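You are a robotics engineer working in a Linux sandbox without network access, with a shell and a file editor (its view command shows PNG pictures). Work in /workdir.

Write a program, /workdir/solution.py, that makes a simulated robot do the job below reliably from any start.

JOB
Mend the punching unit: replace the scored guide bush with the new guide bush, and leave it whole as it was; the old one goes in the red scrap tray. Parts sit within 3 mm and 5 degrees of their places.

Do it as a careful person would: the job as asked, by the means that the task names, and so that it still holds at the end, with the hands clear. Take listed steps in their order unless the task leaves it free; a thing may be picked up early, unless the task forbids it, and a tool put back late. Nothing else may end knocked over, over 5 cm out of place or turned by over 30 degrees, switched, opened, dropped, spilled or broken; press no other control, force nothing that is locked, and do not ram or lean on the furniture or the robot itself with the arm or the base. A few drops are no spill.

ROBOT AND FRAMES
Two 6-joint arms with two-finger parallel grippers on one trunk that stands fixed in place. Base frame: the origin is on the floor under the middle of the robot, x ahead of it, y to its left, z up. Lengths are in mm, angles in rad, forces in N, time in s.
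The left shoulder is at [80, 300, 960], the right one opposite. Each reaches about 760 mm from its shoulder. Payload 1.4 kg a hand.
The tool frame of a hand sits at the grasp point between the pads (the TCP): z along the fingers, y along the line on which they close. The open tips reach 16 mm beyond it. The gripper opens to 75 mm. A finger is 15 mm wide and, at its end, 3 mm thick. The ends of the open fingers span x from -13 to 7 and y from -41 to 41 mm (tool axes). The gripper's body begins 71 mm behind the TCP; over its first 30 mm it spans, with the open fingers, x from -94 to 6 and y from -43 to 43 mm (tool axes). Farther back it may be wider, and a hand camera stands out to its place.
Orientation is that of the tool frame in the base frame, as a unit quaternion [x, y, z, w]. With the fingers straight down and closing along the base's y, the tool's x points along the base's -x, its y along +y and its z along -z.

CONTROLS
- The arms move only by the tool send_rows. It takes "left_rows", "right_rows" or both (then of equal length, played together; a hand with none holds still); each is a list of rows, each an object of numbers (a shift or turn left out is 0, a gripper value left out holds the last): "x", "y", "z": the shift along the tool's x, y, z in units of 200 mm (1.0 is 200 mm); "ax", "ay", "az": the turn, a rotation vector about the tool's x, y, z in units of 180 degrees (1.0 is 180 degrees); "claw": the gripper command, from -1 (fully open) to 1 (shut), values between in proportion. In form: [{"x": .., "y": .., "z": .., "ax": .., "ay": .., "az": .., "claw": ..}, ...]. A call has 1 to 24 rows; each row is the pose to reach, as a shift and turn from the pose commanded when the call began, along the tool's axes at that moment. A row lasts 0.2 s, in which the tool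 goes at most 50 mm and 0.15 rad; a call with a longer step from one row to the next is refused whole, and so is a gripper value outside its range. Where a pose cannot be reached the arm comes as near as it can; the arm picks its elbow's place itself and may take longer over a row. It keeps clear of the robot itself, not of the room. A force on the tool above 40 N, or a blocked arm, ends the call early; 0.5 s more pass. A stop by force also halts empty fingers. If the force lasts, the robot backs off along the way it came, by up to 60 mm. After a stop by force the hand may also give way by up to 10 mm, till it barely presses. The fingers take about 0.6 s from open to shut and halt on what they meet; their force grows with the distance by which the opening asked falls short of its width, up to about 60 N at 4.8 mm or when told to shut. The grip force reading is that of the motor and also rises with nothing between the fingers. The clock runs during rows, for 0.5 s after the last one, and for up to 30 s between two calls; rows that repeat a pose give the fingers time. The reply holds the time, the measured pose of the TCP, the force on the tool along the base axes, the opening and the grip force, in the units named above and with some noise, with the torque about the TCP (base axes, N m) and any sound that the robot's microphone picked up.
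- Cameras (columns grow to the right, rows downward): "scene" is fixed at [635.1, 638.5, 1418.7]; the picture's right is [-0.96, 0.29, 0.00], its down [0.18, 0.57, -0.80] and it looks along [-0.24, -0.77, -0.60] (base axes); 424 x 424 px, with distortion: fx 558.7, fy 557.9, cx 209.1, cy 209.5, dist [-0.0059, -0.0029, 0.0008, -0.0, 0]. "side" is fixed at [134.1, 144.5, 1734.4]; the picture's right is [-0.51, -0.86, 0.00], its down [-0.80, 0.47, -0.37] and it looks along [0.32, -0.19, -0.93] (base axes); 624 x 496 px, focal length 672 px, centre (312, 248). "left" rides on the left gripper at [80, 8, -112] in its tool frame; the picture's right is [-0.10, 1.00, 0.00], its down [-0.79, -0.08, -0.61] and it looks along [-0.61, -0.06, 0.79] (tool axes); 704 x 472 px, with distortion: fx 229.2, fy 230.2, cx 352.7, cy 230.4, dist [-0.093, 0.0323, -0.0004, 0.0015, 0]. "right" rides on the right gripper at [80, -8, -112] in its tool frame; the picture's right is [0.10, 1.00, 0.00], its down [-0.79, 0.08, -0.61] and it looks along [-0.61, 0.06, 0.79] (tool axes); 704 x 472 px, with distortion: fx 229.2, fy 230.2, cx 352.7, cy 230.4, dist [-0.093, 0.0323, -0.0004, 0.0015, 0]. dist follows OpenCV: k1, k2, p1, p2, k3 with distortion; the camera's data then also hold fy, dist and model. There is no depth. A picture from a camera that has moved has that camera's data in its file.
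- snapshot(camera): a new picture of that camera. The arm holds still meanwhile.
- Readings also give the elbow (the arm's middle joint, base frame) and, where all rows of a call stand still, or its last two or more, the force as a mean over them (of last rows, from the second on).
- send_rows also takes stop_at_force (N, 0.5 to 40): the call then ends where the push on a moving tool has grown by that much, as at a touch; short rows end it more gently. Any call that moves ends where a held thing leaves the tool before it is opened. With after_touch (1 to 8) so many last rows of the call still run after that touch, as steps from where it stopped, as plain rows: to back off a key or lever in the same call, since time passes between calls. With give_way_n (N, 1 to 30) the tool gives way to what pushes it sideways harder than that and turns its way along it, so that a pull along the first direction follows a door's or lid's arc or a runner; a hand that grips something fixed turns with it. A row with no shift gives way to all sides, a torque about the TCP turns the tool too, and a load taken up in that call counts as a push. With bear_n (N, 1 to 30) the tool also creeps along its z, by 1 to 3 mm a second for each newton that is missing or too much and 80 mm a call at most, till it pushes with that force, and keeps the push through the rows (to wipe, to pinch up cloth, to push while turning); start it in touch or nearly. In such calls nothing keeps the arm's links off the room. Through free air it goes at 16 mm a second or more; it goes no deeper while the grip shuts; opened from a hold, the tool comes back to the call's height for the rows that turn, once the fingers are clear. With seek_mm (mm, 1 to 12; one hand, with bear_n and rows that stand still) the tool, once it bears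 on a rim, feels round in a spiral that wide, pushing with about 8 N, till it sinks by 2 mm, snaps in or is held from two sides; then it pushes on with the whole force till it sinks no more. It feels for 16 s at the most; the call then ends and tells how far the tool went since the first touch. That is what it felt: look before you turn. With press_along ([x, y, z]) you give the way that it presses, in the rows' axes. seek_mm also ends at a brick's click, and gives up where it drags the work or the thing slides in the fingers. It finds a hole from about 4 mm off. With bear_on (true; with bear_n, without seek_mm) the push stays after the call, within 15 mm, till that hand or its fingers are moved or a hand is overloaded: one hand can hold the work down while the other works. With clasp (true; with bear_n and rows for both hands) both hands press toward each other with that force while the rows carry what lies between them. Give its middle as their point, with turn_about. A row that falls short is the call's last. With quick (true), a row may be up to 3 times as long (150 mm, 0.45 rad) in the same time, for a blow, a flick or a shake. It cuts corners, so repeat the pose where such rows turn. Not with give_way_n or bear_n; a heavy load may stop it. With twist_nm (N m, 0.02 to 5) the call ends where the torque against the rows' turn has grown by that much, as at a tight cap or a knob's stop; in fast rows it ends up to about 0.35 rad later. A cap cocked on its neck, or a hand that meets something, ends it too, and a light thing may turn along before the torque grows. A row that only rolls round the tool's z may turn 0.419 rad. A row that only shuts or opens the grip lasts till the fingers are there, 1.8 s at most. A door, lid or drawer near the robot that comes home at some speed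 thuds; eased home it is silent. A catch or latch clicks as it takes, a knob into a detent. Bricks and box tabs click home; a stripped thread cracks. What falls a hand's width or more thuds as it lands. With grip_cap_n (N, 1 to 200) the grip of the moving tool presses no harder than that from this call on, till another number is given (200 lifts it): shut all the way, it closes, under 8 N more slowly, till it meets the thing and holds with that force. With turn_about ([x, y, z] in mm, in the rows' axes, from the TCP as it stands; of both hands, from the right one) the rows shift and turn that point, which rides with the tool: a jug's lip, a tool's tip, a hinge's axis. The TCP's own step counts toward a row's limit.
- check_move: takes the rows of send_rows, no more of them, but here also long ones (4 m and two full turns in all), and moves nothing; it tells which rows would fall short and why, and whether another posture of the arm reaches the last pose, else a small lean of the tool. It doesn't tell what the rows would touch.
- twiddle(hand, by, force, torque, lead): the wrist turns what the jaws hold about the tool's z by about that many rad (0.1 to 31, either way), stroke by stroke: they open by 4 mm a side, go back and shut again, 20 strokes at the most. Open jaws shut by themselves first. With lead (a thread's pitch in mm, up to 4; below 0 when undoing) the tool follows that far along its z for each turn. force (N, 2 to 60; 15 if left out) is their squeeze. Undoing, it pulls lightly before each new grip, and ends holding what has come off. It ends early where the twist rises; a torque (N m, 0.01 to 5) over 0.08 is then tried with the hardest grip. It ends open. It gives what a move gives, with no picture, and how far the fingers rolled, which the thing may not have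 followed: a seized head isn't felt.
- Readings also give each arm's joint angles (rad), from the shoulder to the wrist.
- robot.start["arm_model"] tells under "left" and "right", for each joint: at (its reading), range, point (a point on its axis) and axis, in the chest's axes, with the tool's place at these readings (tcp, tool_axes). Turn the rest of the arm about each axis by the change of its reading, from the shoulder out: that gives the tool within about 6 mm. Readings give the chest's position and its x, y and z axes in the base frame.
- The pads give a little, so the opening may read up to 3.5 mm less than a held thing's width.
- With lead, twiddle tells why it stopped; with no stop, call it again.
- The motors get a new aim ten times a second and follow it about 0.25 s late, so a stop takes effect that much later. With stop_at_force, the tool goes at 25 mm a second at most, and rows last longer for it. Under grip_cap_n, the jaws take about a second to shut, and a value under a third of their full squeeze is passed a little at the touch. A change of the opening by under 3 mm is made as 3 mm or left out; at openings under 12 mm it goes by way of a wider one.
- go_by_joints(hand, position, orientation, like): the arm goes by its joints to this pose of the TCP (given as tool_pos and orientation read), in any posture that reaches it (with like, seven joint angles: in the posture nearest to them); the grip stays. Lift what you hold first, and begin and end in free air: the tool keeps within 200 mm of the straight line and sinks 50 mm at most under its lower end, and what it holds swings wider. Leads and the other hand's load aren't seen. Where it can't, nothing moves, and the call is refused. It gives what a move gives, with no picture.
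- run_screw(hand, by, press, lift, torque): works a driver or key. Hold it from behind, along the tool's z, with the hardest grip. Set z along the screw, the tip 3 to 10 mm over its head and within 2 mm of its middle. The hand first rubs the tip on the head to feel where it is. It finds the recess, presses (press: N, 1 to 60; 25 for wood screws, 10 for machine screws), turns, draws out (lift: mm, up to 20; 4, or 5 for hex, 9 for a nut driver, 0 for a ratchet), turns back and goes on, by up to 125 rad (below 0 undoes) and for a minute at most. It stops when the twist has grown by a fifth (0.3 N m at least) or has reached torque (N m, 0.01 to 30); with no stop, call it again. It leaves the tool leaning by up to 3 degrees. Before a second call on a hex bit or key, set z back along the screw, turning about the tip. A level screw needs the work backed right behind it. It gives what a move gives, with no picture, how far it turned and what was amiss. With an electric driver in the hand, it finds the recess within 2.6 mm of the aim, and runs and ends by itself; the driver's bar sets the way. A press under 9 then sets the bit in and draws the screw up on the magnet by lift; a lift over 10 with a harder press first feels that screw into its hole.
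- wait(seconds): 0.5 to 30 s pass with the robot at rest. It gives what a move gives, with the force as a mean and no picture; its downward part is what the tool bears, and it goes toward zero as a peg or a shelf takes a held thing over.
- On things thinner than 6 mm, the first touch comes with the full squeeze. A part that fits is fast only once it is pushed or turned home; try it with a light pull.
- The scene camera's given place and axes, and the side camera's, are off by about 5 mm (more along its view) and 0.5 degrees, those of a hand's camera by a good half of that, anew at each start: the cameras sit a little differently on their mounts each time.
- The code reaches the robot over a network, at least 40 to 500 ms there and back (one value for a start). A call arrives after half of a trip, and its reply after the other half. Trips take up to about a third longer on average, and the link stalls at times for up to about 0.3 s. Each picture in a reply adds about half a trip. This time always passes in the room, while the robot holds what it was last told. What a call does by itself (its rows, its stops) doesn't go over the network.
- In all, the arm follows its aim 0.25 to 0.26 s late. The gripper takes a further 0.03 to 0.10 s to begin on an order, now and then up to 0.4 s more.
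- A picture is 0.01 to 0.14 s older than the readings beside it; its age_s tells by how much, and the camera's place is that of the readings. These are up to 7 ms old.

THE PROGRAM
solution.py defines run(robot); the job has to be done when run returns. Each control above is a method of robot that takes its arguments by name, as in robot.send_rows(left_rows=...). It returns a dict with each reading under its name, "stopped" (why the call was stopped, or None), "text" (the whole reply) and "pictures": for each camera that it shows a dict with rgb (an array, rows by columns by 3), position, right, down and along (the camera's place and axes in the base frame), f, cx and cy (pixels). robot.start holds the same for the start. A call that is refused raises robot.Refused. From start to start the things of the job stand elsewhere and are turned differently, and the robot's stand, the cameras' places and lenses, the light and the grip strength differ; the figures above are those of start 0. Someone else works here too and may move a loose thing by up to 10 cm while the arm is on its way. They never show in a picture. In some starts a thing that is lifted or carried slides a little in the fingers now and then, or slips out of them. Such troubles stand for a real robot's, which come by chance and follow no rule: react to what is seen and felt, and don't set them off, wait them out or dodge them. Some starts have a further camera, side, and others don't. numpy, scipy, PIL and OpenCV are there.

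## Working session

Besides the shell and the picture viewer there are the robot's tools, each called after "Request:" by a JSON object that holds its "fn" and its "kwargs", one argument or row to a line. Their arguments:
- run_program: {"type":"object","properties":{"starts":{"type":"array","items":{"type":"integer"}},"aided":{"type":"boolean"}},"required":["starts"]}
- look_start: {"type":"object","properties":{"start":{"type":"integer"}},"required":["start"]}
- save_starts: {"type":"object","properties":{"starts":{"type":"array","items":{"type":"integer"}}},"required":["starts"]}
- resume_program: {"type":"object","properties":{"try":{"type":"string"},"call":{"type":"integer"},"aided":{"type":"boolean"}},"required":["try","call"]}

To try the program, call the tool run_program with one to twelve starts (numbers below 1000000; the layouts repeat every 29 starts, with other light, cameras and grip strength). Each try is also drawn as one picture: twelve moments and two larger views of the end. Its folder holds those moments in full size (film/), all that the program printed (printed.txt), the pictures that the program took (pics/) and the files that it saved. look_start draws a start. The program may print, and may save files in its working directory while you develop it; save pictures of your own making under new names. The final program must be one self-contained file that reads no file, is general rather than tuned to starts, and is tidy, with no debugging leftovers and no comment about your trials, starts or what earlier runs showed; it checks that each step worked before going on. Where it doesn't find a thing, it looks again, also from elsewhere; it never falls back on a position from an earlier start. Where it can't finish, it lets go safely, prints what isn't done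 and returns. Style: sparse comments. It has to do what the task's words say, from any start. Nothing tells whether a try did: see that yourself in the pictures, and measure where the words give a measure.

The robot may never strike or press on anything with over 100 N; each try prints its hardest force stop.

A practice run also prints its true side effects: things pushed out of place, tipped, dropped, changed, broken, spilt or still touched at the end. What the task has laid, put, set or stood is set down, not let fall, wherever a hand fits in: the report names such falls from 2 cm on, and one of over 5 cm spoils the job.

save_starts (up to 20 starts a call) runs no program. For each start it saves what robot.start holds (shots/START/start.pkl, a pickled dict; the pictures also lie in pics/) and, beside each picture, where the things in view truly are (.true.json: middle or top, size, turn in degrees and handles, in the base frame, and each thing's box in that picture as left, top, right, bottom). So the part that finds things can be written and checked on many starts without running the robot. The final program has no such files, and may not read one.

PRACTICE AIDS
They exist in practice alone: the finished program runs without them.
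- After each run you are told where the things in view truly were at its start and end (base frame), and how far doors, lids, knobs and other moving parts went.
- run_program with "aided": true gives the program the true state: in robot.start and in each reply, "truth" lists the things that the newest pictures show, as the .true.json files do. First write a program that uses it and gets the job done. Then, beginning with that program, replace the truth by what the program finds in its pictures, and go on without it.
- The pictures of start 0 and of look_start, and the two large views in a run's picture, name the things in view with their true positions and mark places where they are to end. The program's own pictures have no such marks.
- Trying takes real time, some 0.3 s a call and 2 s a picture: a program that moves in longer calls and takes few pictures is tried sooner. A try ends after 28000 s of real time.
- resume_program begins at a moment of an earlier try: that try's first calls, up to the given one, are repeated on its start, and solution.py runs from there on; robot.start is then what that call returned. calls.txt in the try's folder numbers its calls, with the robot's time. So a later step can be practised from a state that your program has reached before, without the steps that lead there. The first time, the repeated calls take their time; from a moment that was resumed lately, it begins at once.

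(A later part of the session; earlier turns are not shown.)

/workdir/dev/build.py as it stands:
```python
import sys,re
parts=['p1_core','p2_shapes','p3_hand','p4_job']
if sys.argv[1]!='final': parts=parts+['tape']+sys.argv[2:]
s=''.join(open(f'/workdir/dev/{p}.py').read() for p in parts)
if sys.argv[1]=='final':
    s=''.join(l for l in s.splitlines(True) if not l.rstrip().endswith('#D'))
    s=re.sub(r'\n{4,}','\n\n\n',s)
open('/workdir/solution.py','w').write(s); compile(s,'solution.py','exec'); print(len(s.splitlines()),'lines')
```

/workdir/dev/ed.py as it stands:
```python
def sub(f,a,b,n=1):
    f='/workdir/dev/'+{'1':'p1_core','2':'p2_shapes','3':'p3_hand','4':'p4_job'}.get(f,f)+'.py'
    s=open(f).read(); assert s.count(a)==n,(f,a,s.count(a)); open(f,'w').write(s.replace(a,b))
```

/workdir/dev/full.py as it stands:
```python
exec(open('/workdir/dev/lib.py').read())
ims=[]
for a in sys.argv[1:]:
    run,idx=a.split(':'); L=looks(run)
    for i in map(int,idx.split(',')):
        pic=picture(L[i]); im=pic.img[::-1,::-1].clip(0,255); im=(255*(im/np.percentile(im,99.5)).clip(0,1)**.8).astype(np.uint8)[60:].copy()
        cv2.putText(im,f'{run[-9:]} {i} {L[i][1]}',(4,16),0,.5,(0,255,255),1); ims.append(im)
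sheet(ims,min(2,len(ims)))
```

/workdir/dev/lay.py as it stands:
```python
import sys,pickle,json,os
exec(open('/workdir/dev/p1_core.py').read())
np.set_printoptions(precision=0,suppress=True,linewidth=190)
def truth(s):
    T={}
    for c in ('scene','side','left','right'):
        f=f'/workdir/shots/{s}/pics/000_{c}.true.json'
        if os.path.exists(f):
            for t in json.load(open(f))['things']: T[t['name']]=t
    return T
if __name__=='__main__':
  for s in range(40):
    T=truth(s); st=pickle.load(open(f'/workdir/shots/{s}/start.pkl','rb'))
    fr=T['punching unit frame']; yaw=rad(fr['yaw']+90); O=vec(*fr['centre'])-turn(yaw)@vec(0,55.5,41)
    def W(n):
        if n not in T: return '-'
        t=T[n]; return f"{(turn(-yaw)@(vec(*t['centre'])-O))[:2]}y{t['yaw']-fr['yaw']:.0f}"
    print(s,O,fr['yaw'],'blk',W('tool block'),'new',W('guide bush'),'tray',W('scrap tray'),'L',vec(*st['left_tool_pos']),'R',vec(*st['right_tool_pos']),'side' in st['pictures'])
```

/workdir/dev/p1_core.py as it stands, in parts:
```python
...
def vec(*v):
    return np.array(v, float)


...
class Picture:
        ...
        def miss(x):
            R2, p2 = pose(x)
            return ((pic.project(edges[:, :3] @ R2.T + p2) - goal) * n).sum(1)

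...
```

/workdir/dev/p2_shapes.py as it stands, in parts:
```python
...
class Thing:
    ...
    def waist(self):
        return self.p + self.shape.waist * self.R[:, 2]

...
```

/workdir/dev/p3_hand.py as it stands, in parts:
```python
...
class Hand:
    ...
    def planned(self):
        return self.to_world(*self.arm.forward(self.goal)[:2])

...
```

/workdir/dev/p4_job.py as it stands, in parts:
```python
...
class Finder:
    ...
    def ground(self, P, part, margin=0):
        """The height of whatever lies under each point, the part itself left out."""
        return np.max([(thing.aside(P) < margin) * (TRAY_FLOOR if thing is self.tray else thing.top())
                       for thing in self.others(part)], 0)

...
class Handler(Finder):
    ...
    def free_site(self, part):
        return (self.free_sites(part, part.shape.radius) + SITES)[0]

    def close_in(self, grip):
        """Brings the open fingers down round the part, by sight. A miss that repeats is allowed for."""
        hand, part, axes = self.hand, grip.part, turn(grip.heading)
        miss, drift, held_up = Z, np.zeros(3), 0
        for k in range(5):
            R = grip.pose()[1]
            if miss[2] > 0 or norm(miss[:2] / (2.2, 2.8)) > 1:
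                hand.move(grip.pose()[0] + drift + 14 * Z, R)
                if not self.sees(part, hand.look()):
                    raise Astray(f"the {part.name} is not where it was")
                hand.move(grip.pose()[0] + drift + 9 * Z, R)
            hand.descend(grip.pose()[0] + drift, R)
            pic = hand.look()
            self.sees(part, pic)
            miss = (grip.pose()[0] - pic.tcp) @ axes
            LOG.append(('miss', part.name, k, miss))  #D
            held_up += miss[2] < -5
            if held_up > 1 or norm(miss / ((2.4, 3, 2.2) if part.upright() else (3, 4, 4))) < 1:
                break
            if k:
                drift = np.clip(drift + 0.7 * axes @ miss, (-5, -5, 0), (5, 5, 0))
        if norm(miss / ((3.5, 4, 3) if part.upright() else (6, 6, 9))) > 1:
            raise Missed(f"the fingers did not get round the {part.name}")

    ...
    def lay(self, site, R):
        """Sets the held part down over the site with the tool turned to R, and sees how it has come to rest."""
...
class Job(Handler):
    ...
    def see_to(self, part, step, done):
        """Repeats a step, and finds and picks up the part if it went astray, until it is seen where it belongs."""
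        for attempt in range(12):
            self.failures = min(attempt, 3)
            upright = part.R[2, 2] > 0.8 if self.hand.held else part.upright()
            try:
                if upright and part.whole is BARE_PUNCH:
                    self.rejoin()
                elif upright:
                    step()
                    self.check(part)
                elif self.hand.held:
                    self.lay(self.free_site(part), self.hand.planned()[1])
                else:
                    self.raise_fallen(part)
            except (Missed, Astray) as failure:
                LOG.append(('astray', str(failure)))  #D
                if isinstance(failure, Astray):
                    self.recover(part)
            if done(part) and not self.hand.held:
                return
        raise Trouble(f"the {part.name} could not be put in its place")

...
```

View /tmp/v.png

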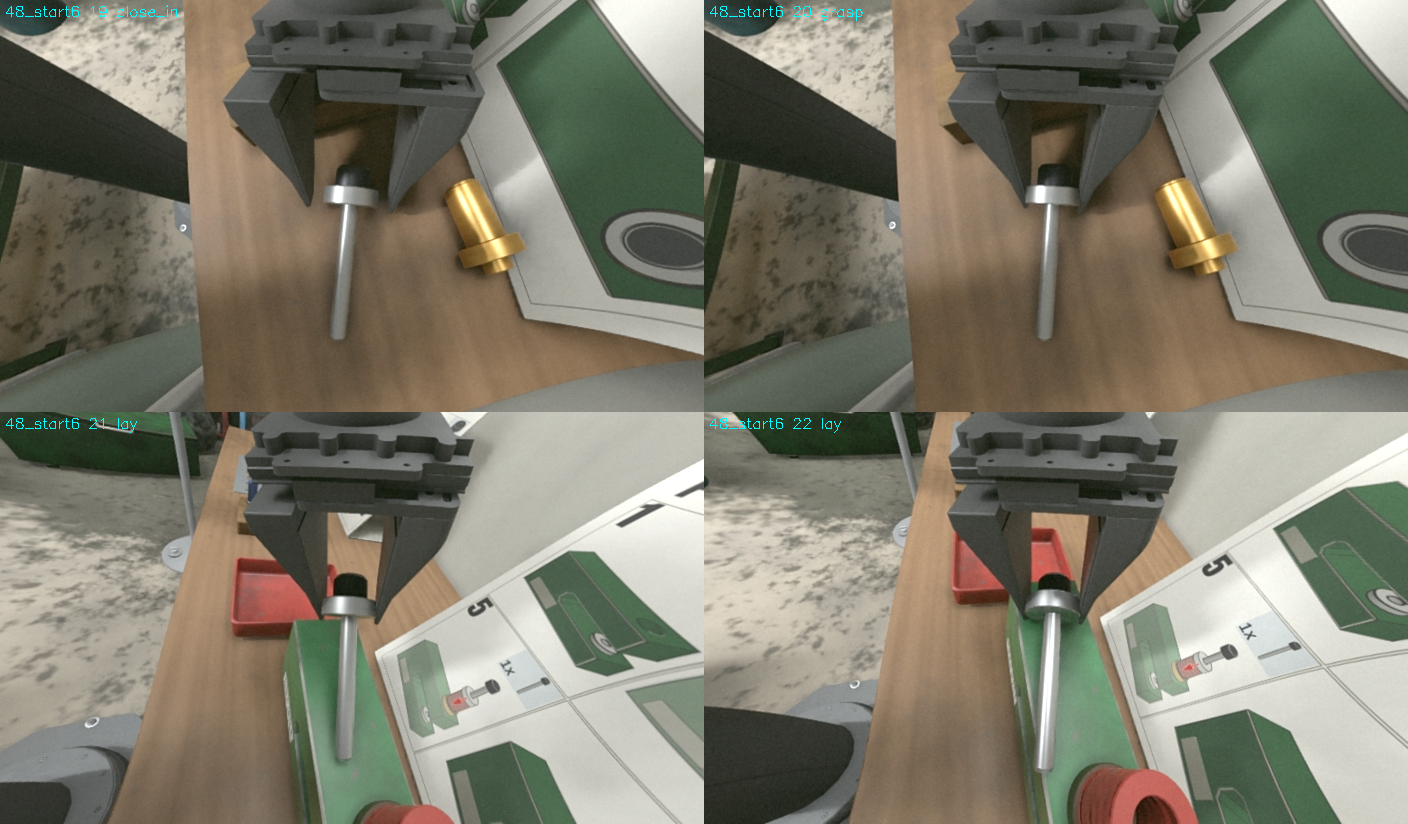

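```bash
cd /workdir; cat > /tmp/e.py <<'E'
exec(open('/workdir/dev/ed.py').read())
sub('4','''        miss, drift, held_up = Z, np.zeros(3), 0
''','''        miss, drift, held_up, trim = Z, np.zeros(3), 0, hand.trim
''')
sub('4','''            held_up += miss[2] < -5
''','''            if miss[2] < -4.5:
                held_up, hand.trim = held_up + 1, trim
''')
sub('4','''                    self.lay(self.free_site(part), self.hand.planned()[1])
''','''                    self.lay(vec(*part.waist()[:2], self.ground(part.waist(), part, -2)), self.hand.planned()[1])
''')
E
python3 /tmp/e.py; python3 dev/build.py dev; python3 dev/lay.py 2>/dev/null | head -32
```

```text
1806 lines
0 [ 483. -122.  740.] -90.0 blk [-20. -94.]y0 new [-68. -38.]y73 tray [-10. 222.]y0 L [ 306.  301. 1021.] R [ 322. -228. 1021.] True
1 [ 483. -122.  740.] -90.0 blk [-20. -94.]y0 new [   6. -172.]y-67 tray [-10. 222.]y0 L [ 265.   77. 1021.] R [ 287. -174. 1021.] True
2 [ 483. -172.  740.] -90.0 blk [-20. -94.]y0 new [ -54. -184.]y81 tray - L [ 307.  297. 1022.] R [ 317. -234. 1021.] True
3 [ 483. -122.  740.] -90.0 blk [-20. -94.]y0 new [ 66. -88.]y170 tray [-10. 222.]y0 L [ 264.   80. 1022.] R [ 289. -169. 1022.] True
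4 [ 483. -122.  740.] -90.0 blk [   8. -124.]y13 new [ -66. -130.]y61 tray [-10. 222.]y0 L [ 307.  302. 1019.] R [ 283. -176. 1021.] True
5 [ 483. -122.  740.] -90.0 blk [-20. -94.]y0 new [-62. -12.]y91 tray [-10. 222.]y0 L [ 263.   81. 1021.] R [ 323. -227. 1021.] True
6 [ 483. -122.  740.] -90.0 blk [-20. -94.]y0 new [  19. -178.]y-3 tray [-10. 222.]y0 L [ 264.   77. 1022.] R [ 276. -187. 1021.] True
7 [ 483. -122.  740.] -90.0 blk [-20. -94.]y0 new [-80.  -8.]y202 tray [-10. 222.]y0 L [ 267.   51. 1022.] R [ 285. -180. 1021.] True
8 [ 483. -122.  740.] -90.0 blk [-20. -94.]y0 new [-69. -32.]y-71 tray [-10. 222.]y0 L [ 306.  302. 1021.] R [ 274. -190. 1021.] True
9 [ 362. -463.  740.] -135.0 blk [-20. -93.]y0 new [-75.  23.]y16 tray - L [ 309.  297. 1021.] R [ 157. -540. 1021.] True
10 [ 483. -122.  740.] -90.0 blk [-20. -94.]y0 new [  53. -178.]y120 tray [-10. 222.]y0 L [ 266.   73. 1022.] R [ 300. -257. 1021.] True
11 [ 483. -122.  740.] -90.0 blk [-20. -94.]y0 new [-76.  -4.]y237 tray [-10. 222.]y0 L [ 269.   61. 1022.] R [ 282. -177. 1020.] True
12 [ 483. -122.  740.] -90.0 blk [-20. -94.]y0 new [ -41. -170.]y-18 tray [-10. 222.]y0 L [ 307.  297. 1021.] R [ 304. -251. 1021.] True
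13 [ 483. -122.  740.] -90.0 blk [-20. -94.]y0 new [ -23. -176.]y221 tray [-10. 222.]y0 L [ 265.   72. 1022.] R [ 316. -238. 1021.] True
14 [ 483. -122.  740.] -90.0 blk [-20. -94.]y0 new [ -14. -192.]y79 tray [-10. 222.]y0 L [ 269.   63. 1022.] R [ 281. -186. 1020.] True
15 [ 483. -122.  740.] -90.0 blk [-20. -94.]y0 new [ -63. -190.]y108 tray [-10. 222.]y0 L [ 268.   63. 1022.] R [ 311. -244. 1022.] True
16 [ 483. -172.  740.] -90.0 blk [ -12. -122.]y-4 new [ -88. -142.]y181 tray [-10. 222.]y0 L [ 306.  301. 1020.] R [ 300. -256. 1021.] True
17 [ 483. -122.  740.] -90.0 blk [-20. -94.]y0 new [ 83. -74.]y-88 tray [-10. 222.]y0 L [ 269.   60. 1022.] R [ 285. -175. 1022.] True
18 [534. 220. 740.] -45.0 blk - new [ 70. -63.]y37 tray [-10. 222.]y0 L [ 322.  318. 1022.] R [ 390. -225.  886.] True
19 [ 483. -122.  740.] -90.0 blk [-20. -94.]y0 new [  34. -182.]y191 tray [-10. 222.]y0 L [ 307.  301. 1022.] R [ 302. -253. 1021.] True
20 [ 483. -122.  740.] -90.0 blk [-20. -94.]y0 new [ -61. -176.]y268 tray [-10. 222.]y0 L [ 270.   55. 1021.] R [ 303. -253. 1021.] True
21 [ 483. -122.  740.] -90.0 blk [-20. -94.]y0 new [ -24. -180.]y-27 tray [-10. 222.]y0 L [ 267.   65. 1022.] R [ 320. -229. 1021.] True
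22 [ 483. -172.  740.] -90.0 blk [-20. -94.]y0 new [ -89. -186.]y244 tray [-10. 222.]y0 L [ 302.  300. 1020.] R [ 294. -264. 1021.] True
23 [ 483. -122.  740.] -90.0 blk [-20. -94.]y0 new [-79. -36.]y264 tray [-10. 222.]y0 L [ 261.   78. 1022.] R [ 291. -162. 1022.] True
24 [ 483. -122.  740.] -90.0 blk [-20. -94.]y0 new [ -44. -204.]y104 tray [-10. 222.]y0 L [ 307.  300. 1022.] R [ 315. -238. 1021.] True
25 [ 483. -122.  740.] -90.0 blk [  10. -128.]y-6 new [ -66. -128.]y249 tray [-10. 222.]y0 L [ 306.  301. 1020.] R [ 319. -233. 1021.] True
26 [ 483. -122.  740.] -90.0 blk [-20. -94.]y0 new [-68.  -8.]y131 tray [-10. 222.]y0 L [ 307.  296. 1022.] R [ 276. -189. 1021.] True
27 [463. 220. 740.] -45.0 blk [-20. -93.]y0 new [ 70. -20.]y-18 tray [-10. 222.]y0 L [ 253.  304. 1020.] R [ 302. -246.  883.] True
28 [ 483. -122.  740.] -90.0 blk [-20. -94.]y0 new [-120.  -16.]y177 tray [-10. 222.]y0 L [ 309.  300. 1024.] R [ 301. -155. 1025.] True
29 [ 483. -122.  740.] -90.0 blk [-20. -94.]y0 new [-68. -38.]y73 tray [-10. 222.]y0 L [ 306.  301. 1020.] R [ 280. -185. 1021.] True
30 [ 483. -122.  740.] -90.0 blk [-20. -94.]y0 new [   6. -172.]y-67 tray [-10. 222.]y0 L [ 306.  299. 1020.] R [ 283. -182. 1020.] True
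31 [ 483. -172.  740.] -90.0 blk [-20. -94.]y0 new [ -54. -184.]y81 tray [-10. 222.]y0 L [ 307.  302. 1021.] R [ 272. -284. 1020.] True
```

Request:
{"fn": "run_program", "kwargs": {
  "starts": [100,101,102,103,104,105,106,107],
  "aided": true
}}

```text
start 100: the program ran to its end; ended at 760 s after 357 calls; force stops 0; side effects: none; picture: runs/049_start100/film.png
truly, at the start (base frame, mm): guide bush middle [460.0, -297.0, 767.0], turned 131.0 degrees; stripper spring middle [483.0, -122.0, 849.0], turned -90.0 degrees; spring collar middle [483.0, -122.0, 871.0], turned -90.0 degrees; headed punch middle [483.0, -122.0, 838.0], turned -90.0 degrees; scored guide bush middle [483.0, -122.0, 811.0], turned -90.0 degrees; red scrap tray top [473.0, 100.0, 744.0], turned -90.0 degrees; tool block middle [463.0, -215.0, 755.0], turned -90.0 degrees; punching unit frame middle [483.0, -66.0, 781.0], turned -90.0 degrees; scrap tray middle [473.0, 100.0, 754.0], turned -90.0 degrees; green plug gauge middle [449.0, 253.0, 773.0], turned -90.0 degrees; blue plug gauge middle [425.0, 297.0, 773.0], turned -90.0 degrees; red plug gauge middle [497.0, 253.0, 773.0], turned -90.0 degrees; white plug gauge middle [473.0, 297.0, 773.0], turned -90.0 degrees; gauge block middle [473.0, 275.0, 751.0], turned -90.0 degrees; leaflet middle [660.0, -195.0, 873.0], turned -85.0 degrees; yellow plug gauge middle [521.0, 297.0, 773.0], turned -90.0 degrees
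truly, at the end (base frame, mm): guide bush middle [483.0, -122.0, 811.0], turned 165.0 degrees; stripper spring middle [482.0, -122.0, 849.0], turned -87.0 degrees; spring collar middle [507.0, -193.0, 757.0], turned -164.0 degrees; headed punch middle [517.0, -132.0, 748.0], turned -10.0 degrees; scored guide bush middle [442.0, 82.0, 771.0], turned -60.0 degrees; red scrap tray top [473.0, 100.0, 744.0], turned -90.0 degrees; leaflet middle [672.0, -196.0, 873.0], turned -86.0 degrees; punching unit frame middle [483.0, -66.0, 781.0], turned -90.0 degrees; tool block middle [461.0, -235.0, 755.0], turned -105.0 degrees; blue plug gauge middle [425.0, 297.0, 773.0], turned -90.0 degrees; green plug gauge middle [449.0, 253.0, 773.0], turned -90.0 degrees; scrap tray middle [473.0, 100.0, 754.0], turned -90.0 degrees; white plug gauge middle [473.0, 297.0, 773.0], turned -90.0 degrees; red plug gauge middle [497.0, 253.0, 773.0], turned -90.0 degrees; gauge block middle [473.0, 275.0, 751.0], turned -90.0 degrees; yellow plug gauge middle [521.0, 297.0, 773.0], turned -90.0 degrees
Trouble: the punch was not found again
Not done: put back the punch and its collar

start 101: the program ran to its end; ended at 505 s after 338 calls; force stops 0; side effects: none; picture: runs/049_start101/film.png
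truly, at the start (base frame, mm): guide bush middle [469.0, -313.0, 767.0], turned -11.0 degrees; stripper spring middle [483.0, -122.0, 849.0], turned -90.0 degrees; spring collar middle [483.0, -122.0, 871.0], turned -90.0 degrees; headed punch middle [483.0, -122.0, 838.0], turned -90.0 degrees; scored guide bush middle [483.0, -122.0, 811.0], turned -90.0 degrees; red scrap tray top [473.0, 100.0, 744.0], turned -90.0 degrees; tool block middle [463.0, -215.0, 755.0], turned -90.0 degrees; punching unit frame middle [483.0, -66.0, 781.0], turned -90.0 degrees; scrap tray middle [473.0, 100.0, 754.0], turned -90.0 degrees; green plug gauge middle [449.0, 253.0, 773.0], turned -90.0 degrees; blue plug gauge middle [425.0, 297.0, 773.0], turned -90.0 degrees; red plug gauge middle [497.0, 253.0, 773.0], turned -90.0 degrees; white plug gauge middle [473.0, 297.0, 773.0], turned -90.0 degrees; gauge block middle [473.0, 275.0, 751.0], turned -90.0 degrees; yellow plug gauge middle [521.0, 297.0, 773.0], turned -90.0 degrees; leaflet middle [696.0, -123.0, 873.0], turned -92.0 degrees
truly, at the end (base frame, mm): guide bush middle [483.0, -122.0, 811.0], turned 7.0 degrees; stripper spring middle [483.0, -123.0, 849.0], turned -89.0 degrees; spring collar middle [481.0, -122.0, 871.0], turned -87.0 degrees; headed punch middle [482.0, -122.0, 838.0], turned -93.0 degrees; scored guide bush middle [442.0, 85.0, 771.0], turned -60.0 degrees; red scrap tray top [473.0, 100.0, 744.0], turned -90.0 degrees; tool block middle [463.0, -215.0, 755.0], turned -90.0 degrees; blue plug gauge middle [425.0, 297.0, 773.0], turned -90.0 degrees; punching unit frame middle [483.0, -66.0, 781.0], turned -90.0 degrees; green plug gauge middle [449.0, 253.0, 773.0], turned -90.0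 degrees; white plug gauge middle [473.0, 297.0, 773.0], turned -90.0 degrees; red plug gauge middle [497.0, 253.0, 773.0], turned -90.0 degrees; gauge block middle [473.0, 275.0, 751.0], turned -90.0 degrees; yellow plug gauge middle [521.0, 297.0, 773.0], turned -90.0 degrees; stamped bracket middle [417.0, 470.0, 751.0], turned -90.0 degrees; leaflet middle [696.0, -123.0, 873.0], turned -92.0 degrees

start 102: the program ran to its end; ended at 384 s after 279 calls; force stops 0; side effects: none; picture: runs/049_start102/film.png
truly, at the start (base frame, mm): guide bush middle [420.0, -312.0, 767.0], turned 18.0 degrees; stripper spring middle [483.0, -122.0, 849.0], turned -90.0 degrees; spring collar middle [483.0, -122.0, 871.0], turned -90.0 degrees; headed punch middle [483.0, -122.0, 838.0], turned -90.0 degrees; scored guide bush middle [483.0, -122.0, 811.0], turned -90.0 degrees; red scrap tray top [473.0, 100.0, 744.0], turned -90.0 degrees; tool block middle [463.0, -215.0, 755.0], turned -90.0 degrees; punching unit frame middle [483.0, -66.0, 781.0], turned -90.0 degrees; scrap tray middle [473.0, 100.0, 754.0], turned -90.0 degrees; green plug gauge middle [449.0, 253.0, 773.0], turned -90.0 degrees; blue plug gauge middle [425.0, 297.0, 773.0], turned -90.0 degrees; red plug gauge middle [497.0, 253.0, 773.0], turned -90.0 degrees; white plug gauge middle [473.0, 297.0, 773.0], turned -90.0 degrees; gauge block middle [473.0, 275.0, 751.0], turned -90.0 degrees; yellow plug gauge middle [521.0, 297.0, 773.0], turned -90.0 degrees; leaflet middle [663.0, -85.0, 873.0], turned -88.0 degrees
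truly, at the end (base frame, mm): guide bush middle [482.0, -123.0, 811.0], turned 41.0 degrees; stripper spring middle [482.0, -123.0, 850.0], turned -83.0 degrees; spring collar middle [482.0, -123.0, 872.0], turned -88.0 degrees; headed punch middle [482.0, -122.0, 839.0], turned -84.0 degrees; scored guide bush middle [441.0, 81.0, 771.0], turned -61.0 degrees; red scrap tray top [473.0, 100.0, 744.0], turned -90.0 degrees; tool block middle [462.0, -215.0, 755.0], turned -90.0 degrees; punching unit frame middle [483.0, -66.0, 781.0], turned -90.0 degrees; blue plug gauge middle [425.0, 297.0, 773.0], turned -90.0 degrees; green plug gauge middle [449.0, 253.0, 773.0], turned -90.0 degrees; white plug gauge middle [473.0, 297.0, 773.0], turned -90.0 degrees; red plug gauge middle [497.0, 253.0, 773.0], turned -90.0 degrees; gauge block middle [473.0, 275.0, 751.0], turned -90.0 degrees; yellow plug gauge middle [521.0, 297.0, 773.0], turned -90.0 degrees; stamped bracket middle [417.0, 470.0, 751.0], turned -90.0 degrees; leaflet middle [663.0, -85.0, 873.0], turned -88.0 degrees

start 103: the program ran to its end; ended at 460 s after 322 calls; force stops 0; side effects: none; picture: runs/049_start103/film.png
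truly, at the start (base frame, mm): guide bush middle [395.0, -313.0, 767.0], turned 91.0 degrees; stripper spring middle [483.0, -172.0, 849.0], turned -90.0 degrees; spring collar middle [483.0, -172.0, 871.0], turned -90.0 degrees; headed punch middle [483.0, -172.0, 838.0], turned -90.0 degrees; scored guide bush middle [483.0, -172.0, 811.0], turned -90.0 degrees; red scrap tray top [473.0, 50.0, 744.0], turned -90.0 degrees; blue plug gauge middle [425.0, 247.0, 773.0], turned -90.0 degrees; green plug gauge middle [449.0, 203.0, 773.0], turned -90.0 degrees; white plug gauge middle [473.0, 247.0, 773.0], turned -90.0 degrees; tool block middle [471.0, -293.0, 755.0], turned -94.0 degrees; punching unit frame middle [483.0, -116.0, 781.0], turned -90.0 degrees; red plug gauge middle [497.0, 203.0, 773.0], turned -90.0 degrees; stamped bracket middle [417.0, 420.0, 751.0], turned -90.0 degrees; gauge block middle [473.0, 225.0, 751.0], turned -90.0 degrees; yellow plug gauge middle [521.0, 247.0, 773.0], turned -90.0 degrees; scrap tray middle [473.0, 50.0, 754.0], turned -90.0 degrees
truly, at the end (base frame, mm): guide bush middle [483.0, -172.0, 811.0], turned 113.0 degrees; stripper spring middle [482.0, -172.0, 849.0], turned -74.0 degrees; spring collar middle [482.0, -171.0, 871.0], turned -88.0 degrees; headed punch middle [482.0, -172.0, 838.0], turned -84.0 degrees; scored guide bush middle [443.0, 32.0, 771.0], turned -65.0 degrees; red scrap tray top [473.0, 50.0, 744.0], turned -90.0 degrees; punching unit frame middle [483.0, -116.0, 781.0], turned -90.0 degrees; blue plug gauge middle [425.0, 247.0, 773.0], turned -90.0 degrees; tool block middle [471.0, -293.0, 755.0], turned -94.0 degrees; green plug gauge middle [449.0, 203.0, 773.0], turned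 -90.0 degrees; white plug gauge middle [473.0, 247.0, 773.0], turned -90.0 degrees; stamped bracket middle [417.0, 420.0, 751.0], turned -90.0 degrees; red plug gauge middle [497.0, 203.0, 773.0], turned -90.0 degrees; gauge block middle [473.0, 225.0, 751.0], turned -90.0 degrees; yellow plug gauge middle [521.0, 247.0, 773.0], turned -90.0 degrees; scrap tray middle [473.0, 50.0, 754.0], turned -90.0 degrees

start 104: the program ran to its end; ended at 607 s after 390 calls; force stops 0; side effects: none; picture: runs/049_start104/film.png
truly, at the start (base frame, mm): guide bush middle [566.0, -196.0, 767.0], turned -178.0 degrees; stripper spring middle [483.0, -122.0, 849.0], turned -90.0 degrees; spring collar middle [483.0, -122.0, 871.0], turned -90.0 degrees; headed punch middle [483.0, -122.0, 838.0], turned -90.0 degrees; scored guide bush middle [483.0, -122.0, 811.0], turned -90.0 degrees; red scrap tray top [473.0, 100.0, 744.0], turned -90.0 degrees; blue plug gauge middle [425.0, 297.0, 773.0], turned -90.0 degrees; green plug gauge middle [449.0, 253.0, 773.0], turned -90.0 degrees; white plug gauge middle [473.0, 297.0, 773.0], turned -90.0 degrees; red plug gauge middle [497.0, 253.0, 773.0], turned -90.0 degrees; gauge block middle [473.0, 275.0, 751.0], turned -90.0 degrees; tool block middle [463.0, -215.0, 755.0], turned -90.0 degrees; yellow plug gauge middle [521.0, 297.0, 773.0], turned -90.0 degrees; punching unit frame middle [483.0, -66.0, 781.0], turned -90.0 degrees; stamped bracket middle [417.0, 470.0, 751.0], turned -90.0 degrees; scrap tray middle [473.0, 100.0, 754.0], turned -90.0 degrees
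truly, at the end (base frame, mm): guide bush middle [483.0, -122.0, 811.0], turned -161.0 degrees; stripper spring middle [482.0, -122.0, 849.0], turned -86.0 degrees; spring collar middle [482.0, -122.0, 871.0], turned -85.0 degrees; headed punch middle [482.0, -122.0, 838.0], turned -84.0 degrees; scored guide bush middle [442.0, 81.0, 771.0], turned -66.0 degrees; red scrap tray top [473.0, 100.0, 744.0], turned -90.0 degrees; tool block middle [463.0, -215.0, 755.0], turned -90.0 degrees; blue plug gauge middle [425.0, 297.0, 773.0], turned -90.0 degrees; punching unit frame middle [483.0, -66.0, 781.0], turned -90.0 degrees; green plug gauge middle [449.0, 253.0, 773.0], turned -90.0 degrees; white plug gauge middle [473.0, 297.0, 773.0], turned -90.0 degrees; red plug gauge middle [497.0, 253.0, 773.0], turned -90.0 degrees; gauge block middle [473.0, 275.0, 751.0], turned -90.0 degrees; yellow plug gauge middle [521.0, 297.0, 773.0], turned -90.0 degrees; stamped bracket middle [417.0, 470.0, 751.0], turned -90.0 degrees; scrap tray middle [473.0, 100.0, 754.0], turned -90.0 degrees

start 105: the program ran to its end; ended at 659 s after 433 calls; force stops 0; side effects: none; picture: runs/049_start105/film.png
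truly, at the start (base frame, mm): guide bush middle [628.0, 225.0, 767.0], turned -8.0 degrees; stripper spring middle [534.0, 220.0, 849.0], turned -45.0 degrees; spring collar middle [534.0, 220.0, 871.0], turned -45.0 degrees; headed punch middle [534.0, 220.0, 838.0], turned -45.0 degrees; scored guide bush middle [534.0, 220.0, 811.0], turned -45.0 degrees; red scrap tray top [370.0, 370.0, 744.0], turned -45.0 degrees; green plug gauge middle [245.0, 461.0, 773.0], turned -45.0 degrees; red plug gauge middle [279.0, 495.0, 773.0], turned -45.0 degrees; blue plug gauge middle [197.0, 475.0, 773.0], turned -45.0 degrees; scrap tray middle [370.0, 370.0, 754.0], turned -45.0 degrees; white plug gauge middle [231.0, 509.0, 773.0], turned -45.0 degrees; gauge block middle [246.0, 494.0, 751.0], turned -45.0 degrees; yellow plug gauge middle [264.0, 543.0, 773.0], turned -45.0 degrees; door middle [298.0, -511.0, 999.0], turned to 0.0 degrees (shut 0.0, open 100.0); punching unit frame middle [495.0, 259.0, 781.0], turned -45.0 degrees; stamped bracket middle [69.0, 592.0, 751.0], turned -45.0 degrees
truly, at the end (base frame, mm): guide bush middle [534.0, 220.0, 811.0], turned 67.0 degrees; stripper spring middle [533.0, 220.0, 849.0], turned -47.0 degrees; spring collar middle [533.0, 220.0, 871.0], turned -75.0 degrees; headed punch middle [534.0, 220.0, 838.0], turned -81.0 degrees; scored guide bush middle [327.0, 361.0, 771.0], turned -24.0 degrees; red scrap tray top [370.0, 370.0, 744.0], turned -45.0 degrees; door middle [298.0, -511.0, 999.0], turned to 0.0 degrees (shut 0.0, open 100.0); punching unit frame middle [495.0, 259.0, 781.0], turned -45.0 degrees; scrap tray middle [370.0, 370.0, 754.0], turned -45.0 degrees; tool block middle [586.0, 140.0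, 755.0], turned -45.0 degrees; leaflet middle [666.0, 383.0, 873.0], turned -45.0 degrees; green plug gauge middle [245.0, 461.0, 773.0], turned -45.0 degrees; red plug gauge middle [279.0, 495.0, 773.0], turned -45.0 degrees; blue plug gauge middle [197.0, 475.0, 773.0], turned -45.0 degrees; gauge block middle [246.0, 494.0, 751.0], turned -45.0 degrees; yellow plug gauge middle [264.0, 543.0, 773.0], turned -45.0 degrees
truly, parts that move: door turns from 0 (shut) to 100 (open) degrees: 0 at the start, 0 to 0 on the way, 0 at the end

start 106: the program ran to its end; ended at 386 s after 301 calls; force stops 0; side effects: none; picture: runs/049_start106/film.png
truly, at the start (base frame, mm): guide bush middle [517.0, -304.0, 767.0], turned 101.0 degrees; stripper spring middle [483.0, -122.0, 849.0], turned -90.0 degrees; spring collar middle [483.0, -122.0, 871.0], turned -90.0 degrees; headed punch middle [483.0, -122.0, 838.0], turned -90.0 degrees; scored guide bush middle [483.0, -122.0, 811.0], turned -90.0 degrees; red scrap tray top [473.0, 100.0, 744.0], turned -90.0 degrees; tool block middle [463.0, -215.0, 755.0], turned -90.0 degrees; punching unit frame middle [483.0, -66.0, 781.0], turned -90.0 degrees; scrap tray middle [473.0, 100.0, 754.0], turned -90.0 degrees; green plug gauge middle [449.0, 253.0, 773.0], turned -90.0 degrees; blue plug gauge middle [425.0, 297.0, 773.0], turned -90.0 degrees; red plug gauge middle [497.0, 253.0, 773.0], turned -90.0 degrees; white plug gauge middle [473.0, 297.0, 773.0], turned -90.0 degrees; gauge block middle [473.0, 275.0, 751.0], turned -90.0 degrees; yellow plug gauge middle [521.0, 297.0, 773.0], turned -90.0 degrees; leaflet middle [678.0, -146.0, 873.0], turned -86.0 degrees
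truly, at the end (base frame, mm): guide bush middle [483.0, -122.0, 811.0], turned 125.0 degrees; stripper spring middle [483.0, -123.0, 849.0], turned -83.0 degrees; spring collar middle [482.0, -123.0, 871.0], turned -88.0 degrees; headed punch middle [483.0, -123.0, 838.0], turned -90.0 degrees; scored guide bush middle [447.0, 83.0, 771.0], turned -61.0 degrees; red scrap tray top [473.0, 100.0, 744.0], turned -90.0 degrees; tool block middle [462.0, -215.0, 755.0], turned -90.0 degrees; blue plug gauge middle [425.0, 297.0, 773.0], turned -90.0 degrees; punching unit frame middle [483.0, -67.0, 781.0], turned -90.0 degrees; green plug gauge middle [449.0, 253.0, 773.0], turned -90.0 degrees; white plug gauge middle [473.0, 297.0, 773.0], turned -90.0 degrees; red plug gauge middle [497.0, 253.0, 773.0], turned -90.0 degrees; gauge block middle [473.0, 275.0, 751.0], turned -90.0 degrees; yellow plug gauge middle [521.0, 297.0, 773.0], turned -90.0 degrees; stamped bracket middle [417.0, 470.0, 751.0], turned -90.0 degrees; leaflet middle [678.0, -146.0, 873.0], turned -86.0 degrees

start 107: the program ran to its end; ended at 397 s after 287 calls; force stops 0; side effects: none; picture: runs/049_start107/film.png
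truly, at the start (base frame, mm): guide bush middle [422.0, -298.0, 767.0], turned 178.0 degrees; stripper spring middle [483.0, -122.0, 849.0], turned -90.0 degrees; spring collar middle [483.0, -122.0, 871.0], turned -90.0 degrees; headed punch middle [483.0, -122.0, 838.0], turned -90.0 degrees; scored guide bush middle [483.0, -122.0, 811.0], turned -90.0 degrees; red scrap tray top [473.0, 100.0, 744.0], turned -90.0 degrees; tool block middle [463.0, -215.0, 755.0], turned -90.0 degrees; punching unit frame middle [483.0, -66.0, 781.0], turned -90.0 degrees; scrap tray middle [473.0, 100.0, 754.0], turned -90.0 degrees; green plug gauge middle [449.0, 253.0, 773.0], turned -90.0 degrees; blue plug gauge middle [425.0, 297.0, 773.0], turned -90.0 degrees; red plug gauge middle [497.0, 253.0, 773.0], turned -90.0 degrees; white plug gauge middle [473.0, 297.0, 773.0], turned -90.0 degrees; gauge block middle [473.0, 275.0, 751.0], turned -90.0 degrees; yellow plug gauge middle [521.0, 297.0, 773.0], turned -90.0 degrees; leaflet middle [682.0, -151.0, 873.0], turned -90.0 degrees
truly, at the end (base frame, mm): guide bush middle [483.0, -123.0, 812.0], turned -162.0 degrees; stripper spring middle [483.0, -123.0, 849.0], turned -86.0 degrees; spring collar middle [482.0, -123.0, 871.0], turned -89.0 degrees; headed punch middle [482.0, -123.0, 838.0], turned -82.0 degrees; scored guide bush middle [443.0, 82.0, 771.0], turned -61.0 degrees; red scrap tray top [473.0, 100.0, 744.0], turned -90.0 degrees; tool block middle [462.0, -215.0, 755.0], turned -90.0 degrees; punching unit frame middle [483.0, -67.0, 781.0], turned -90.0 degrees; blue plug gauge middle [425.0, 297.0, 773.0], turned -90.0 degrees; green plug gauge middle [449.0, 253.0, 773.0], turned -90.0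 degrees; white plug gauge middle [473.0, 297.0, 773.0], turned -90.0 degrees; red plug gauge middle [497.0, 253.0, 773.0], turned -90.0 degrees; gauge block middle [473.0, 275.0, 751.0], turned -90.0 degrees; yellow plug gauge middle [521.0, 297.0, 773.0], turned -90.0 degrees; stamped bracket middle [417.0, 470.0, 751.0], turned -90.0 degrees; leaflet middle [682.0, -151.0, 873.0], turned -90.0 degrees
```

```bash
cd /workdir; python3 dev/sum.py runs/049* | grep -v unplaced | cut -c1-150
```

```text
== 049_start100 Trouble: the punch was not found again | Not done: put back the punch and its collar | 
  STOP stopped in row 6 (right hand): the held thing left the tool; the comma
 65 c267 drop punch (10 -72 96)
  69 any 8 0.59 0.88 other 50 0.4 0.34
  found punch (6 -82 2) t0 err (-3 -6 -80) T 9
 74 c300 the punch could not be gripped
  77 any 53 0.69 0.58 other 53 0.61 0.45
  found punch (81 -55 60) t52 err (2 1 -3) T 55
  turn 105 at 6 sw/pitch 3 3 -> (0 0 46) 15 55
 80 c322 the punch could not be gripped
  83 any 47 0.41 0.24 other 0 0.41 0.23
  86 any 53 0.43 0.41 other 87 0.31 0.31
  89 any 87 0.55 0.4 other 54 0.3 0.4
  92 any 58 0.4 0.39 other 40 0.35 0.38
  95 any 86 0.29 0.3 other 31 0.26 0.32
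== 049_start101 
== 049_start102 
== 049_start103 
  STOP stopped in row 5 (right hand): the held thing left the tool; the comma
 51 c217 drop spring (-3 63 119)
  54 any 1 1.05 0.87 other 91 0.67 0.46
  found spring (-7 82 99) t0 err (1 -4 -0) T 0
== 049_start104 
 39 c143 the new bush is not where it was
  43 any 0 0.98 0.63 other 52 0.65 0.5
  found new bush (83 -74 28) t0 err (-0 -1 0) T 0
 53 c236 the new bush would not go in
== 049_start105 
 14 c50 the punch has not stayed in its place
  17 any 6 0.74 0.83 other 135 0.41 0.38
  found punch (14 -94 2) t0 err (2 2 -56) T 6
 52 c241 the new bush would not go in
== 049_start106 
== 049_start107 
```

```bash
cd /workdir; python3 dev/show.py 049_start100 63 82 | cut -c1-250;  python3 dev/full.py 049_start100:65,67,69,73,74,76
```

```text
63 c259 close_in 0.99/291 tcp(9.6 -94.3 49.8) g56.2 seek 0.71 0.83 82 (11.5 -93.5 30.0)
   miss punch 0 (-0.8 0.4 -0.4)
64 c261 grasp 0.99/309 tcp(9.2 -94.4 49.3) g32.8 
65 c266 lift 0.96/310 tcp(7.5 -95.1 141.6) g32.8 part(7.9 -94.7 42.3) tilt(1.1 0.1) err(-0.4 0.9 -0.7) T1 held 0.9 221 (1.6 0.3 -0.0) (0.2 -0.3 -0.0)
   STOP 267 stopped in row 6 (right hand): the held thing left the tool; the commanded pose is now the measured one []
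   drop punch (10.2 -72.0 95.8)
   astray the punch slipped out of the fingers
66 c271 views 0.97/317 tcp(-24.3 -82.7 212.2) g52.6 
67 c274 views 1.00/198 tcp(-21.5 -45.8 244.1) g52.6 
68 c277 views 0.52/128 tcp(-2.7 -110.5 255.1) g52.6 
69 c279 views 0.93/222 tcp(-69.9 -139.8 187.2) g52.6 any 8 0.59 0.88 (9.3 -74.5 80.7) 0|any 8 0.6 0.87 (9.4 -74.4 80.7) 0|any 44 0.2 0.17 (121.0 -195.8 7.5) 0|any 39 0.18 0.12 (100.8 -179.6 51.4) 0|any 44 0.08 0.2 (78.6 -135.0 65.6) 0|any 58 0.24 0.2
   found punch (5.5 -81.8 -50.0) (0.0 0.0 1.0) 5.0
   plan punch (35.4 13.4 48.0)
70 c281 grasp 0.91/292 tcp(-1.3 -86.2 167.2) g55.8 seek 0.74 0.74 73 (6.0 -81.6 30.0)
71 c284 close_in 0.82/196 tcp(-3.2 -82.9 60.6) g55.8 seek 0.51 0.75 74 (5.0 -80.8 30.0)
72 c290 close_in 0.81/175 tcp(-6.6 -84.2 45.5) g55.8 seek 0.46 0.75 74 (3.6 -80.9 30.0)
   miss punch 0 (1.5 0.8 2.4)
73 c292 close_in 0.84/206 tcp(-5.9 -83.5 61.6) g55.8 seek 0.49 0.81 80 (5.0 -80.8 30.0)
74 c298 close_in 0.85/184 tcp(-5.7 -82.0 48.6) g55.8 seek 0.46 0.74 73 (2.6 -81.0 30.0)
   miss punch 1 (-1.0 -1.0 -0.7)
   astray the punch could not be gripped
75 c303 views 0.96/312 tcp(-43.3 -93.0 194.5) g55.0 
76 c305 views 1.00/203 tcp(-28.4 -55.8 190.6) g55.0 
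77 c307 views 0.66/93 tcp(-7.8 -115.3 188.9) g55.0 any 1 0.45 0.31 (-7.7 0.4 108.4) 0|any 0 0.34 0.24 (1.8 -1.8 105.6) 0|any 53 0.69 0.58 (80.0 -54.9 60.7) 0|any 48 0.18 0.49 (93.3 -50.4 47.6) 0|any 41 0.32 0.54 (87.7 -46.2 55.1) 0|any 79 0.32 0.45 (
   found punch (41.3 -67.1 28.4) (0.8 0.2 0.6) 6.0
   turn punch 105 6.0 33.6 3 3 (0.0 0.0 46.0) 15 55
78 c309 grasp 0.85/281 tcp(40.7 -69.4 145.5) g49.9 seek 0.72 0.62 187 (39.5 -67.5 28.4)
79 c311 close_in 0.90/261 tcp(42.6 -67.7 53.3) g49.9 seek 0.75 0.79 144 (40.1 -68.3 28.4)
80 c320 close_in 0.89/239 tcp(43.0 -66.9 42.0) g49.9 seek 0.02 0.32 56 (34.2 -76.0 28.4)
   miss punch 0 (0.1 -0.4 -3.0)
   astray the punch could not be gripped
81 c325 views 0.96/314 tcp(4.1 -74.4 174.2) g49.1 
```

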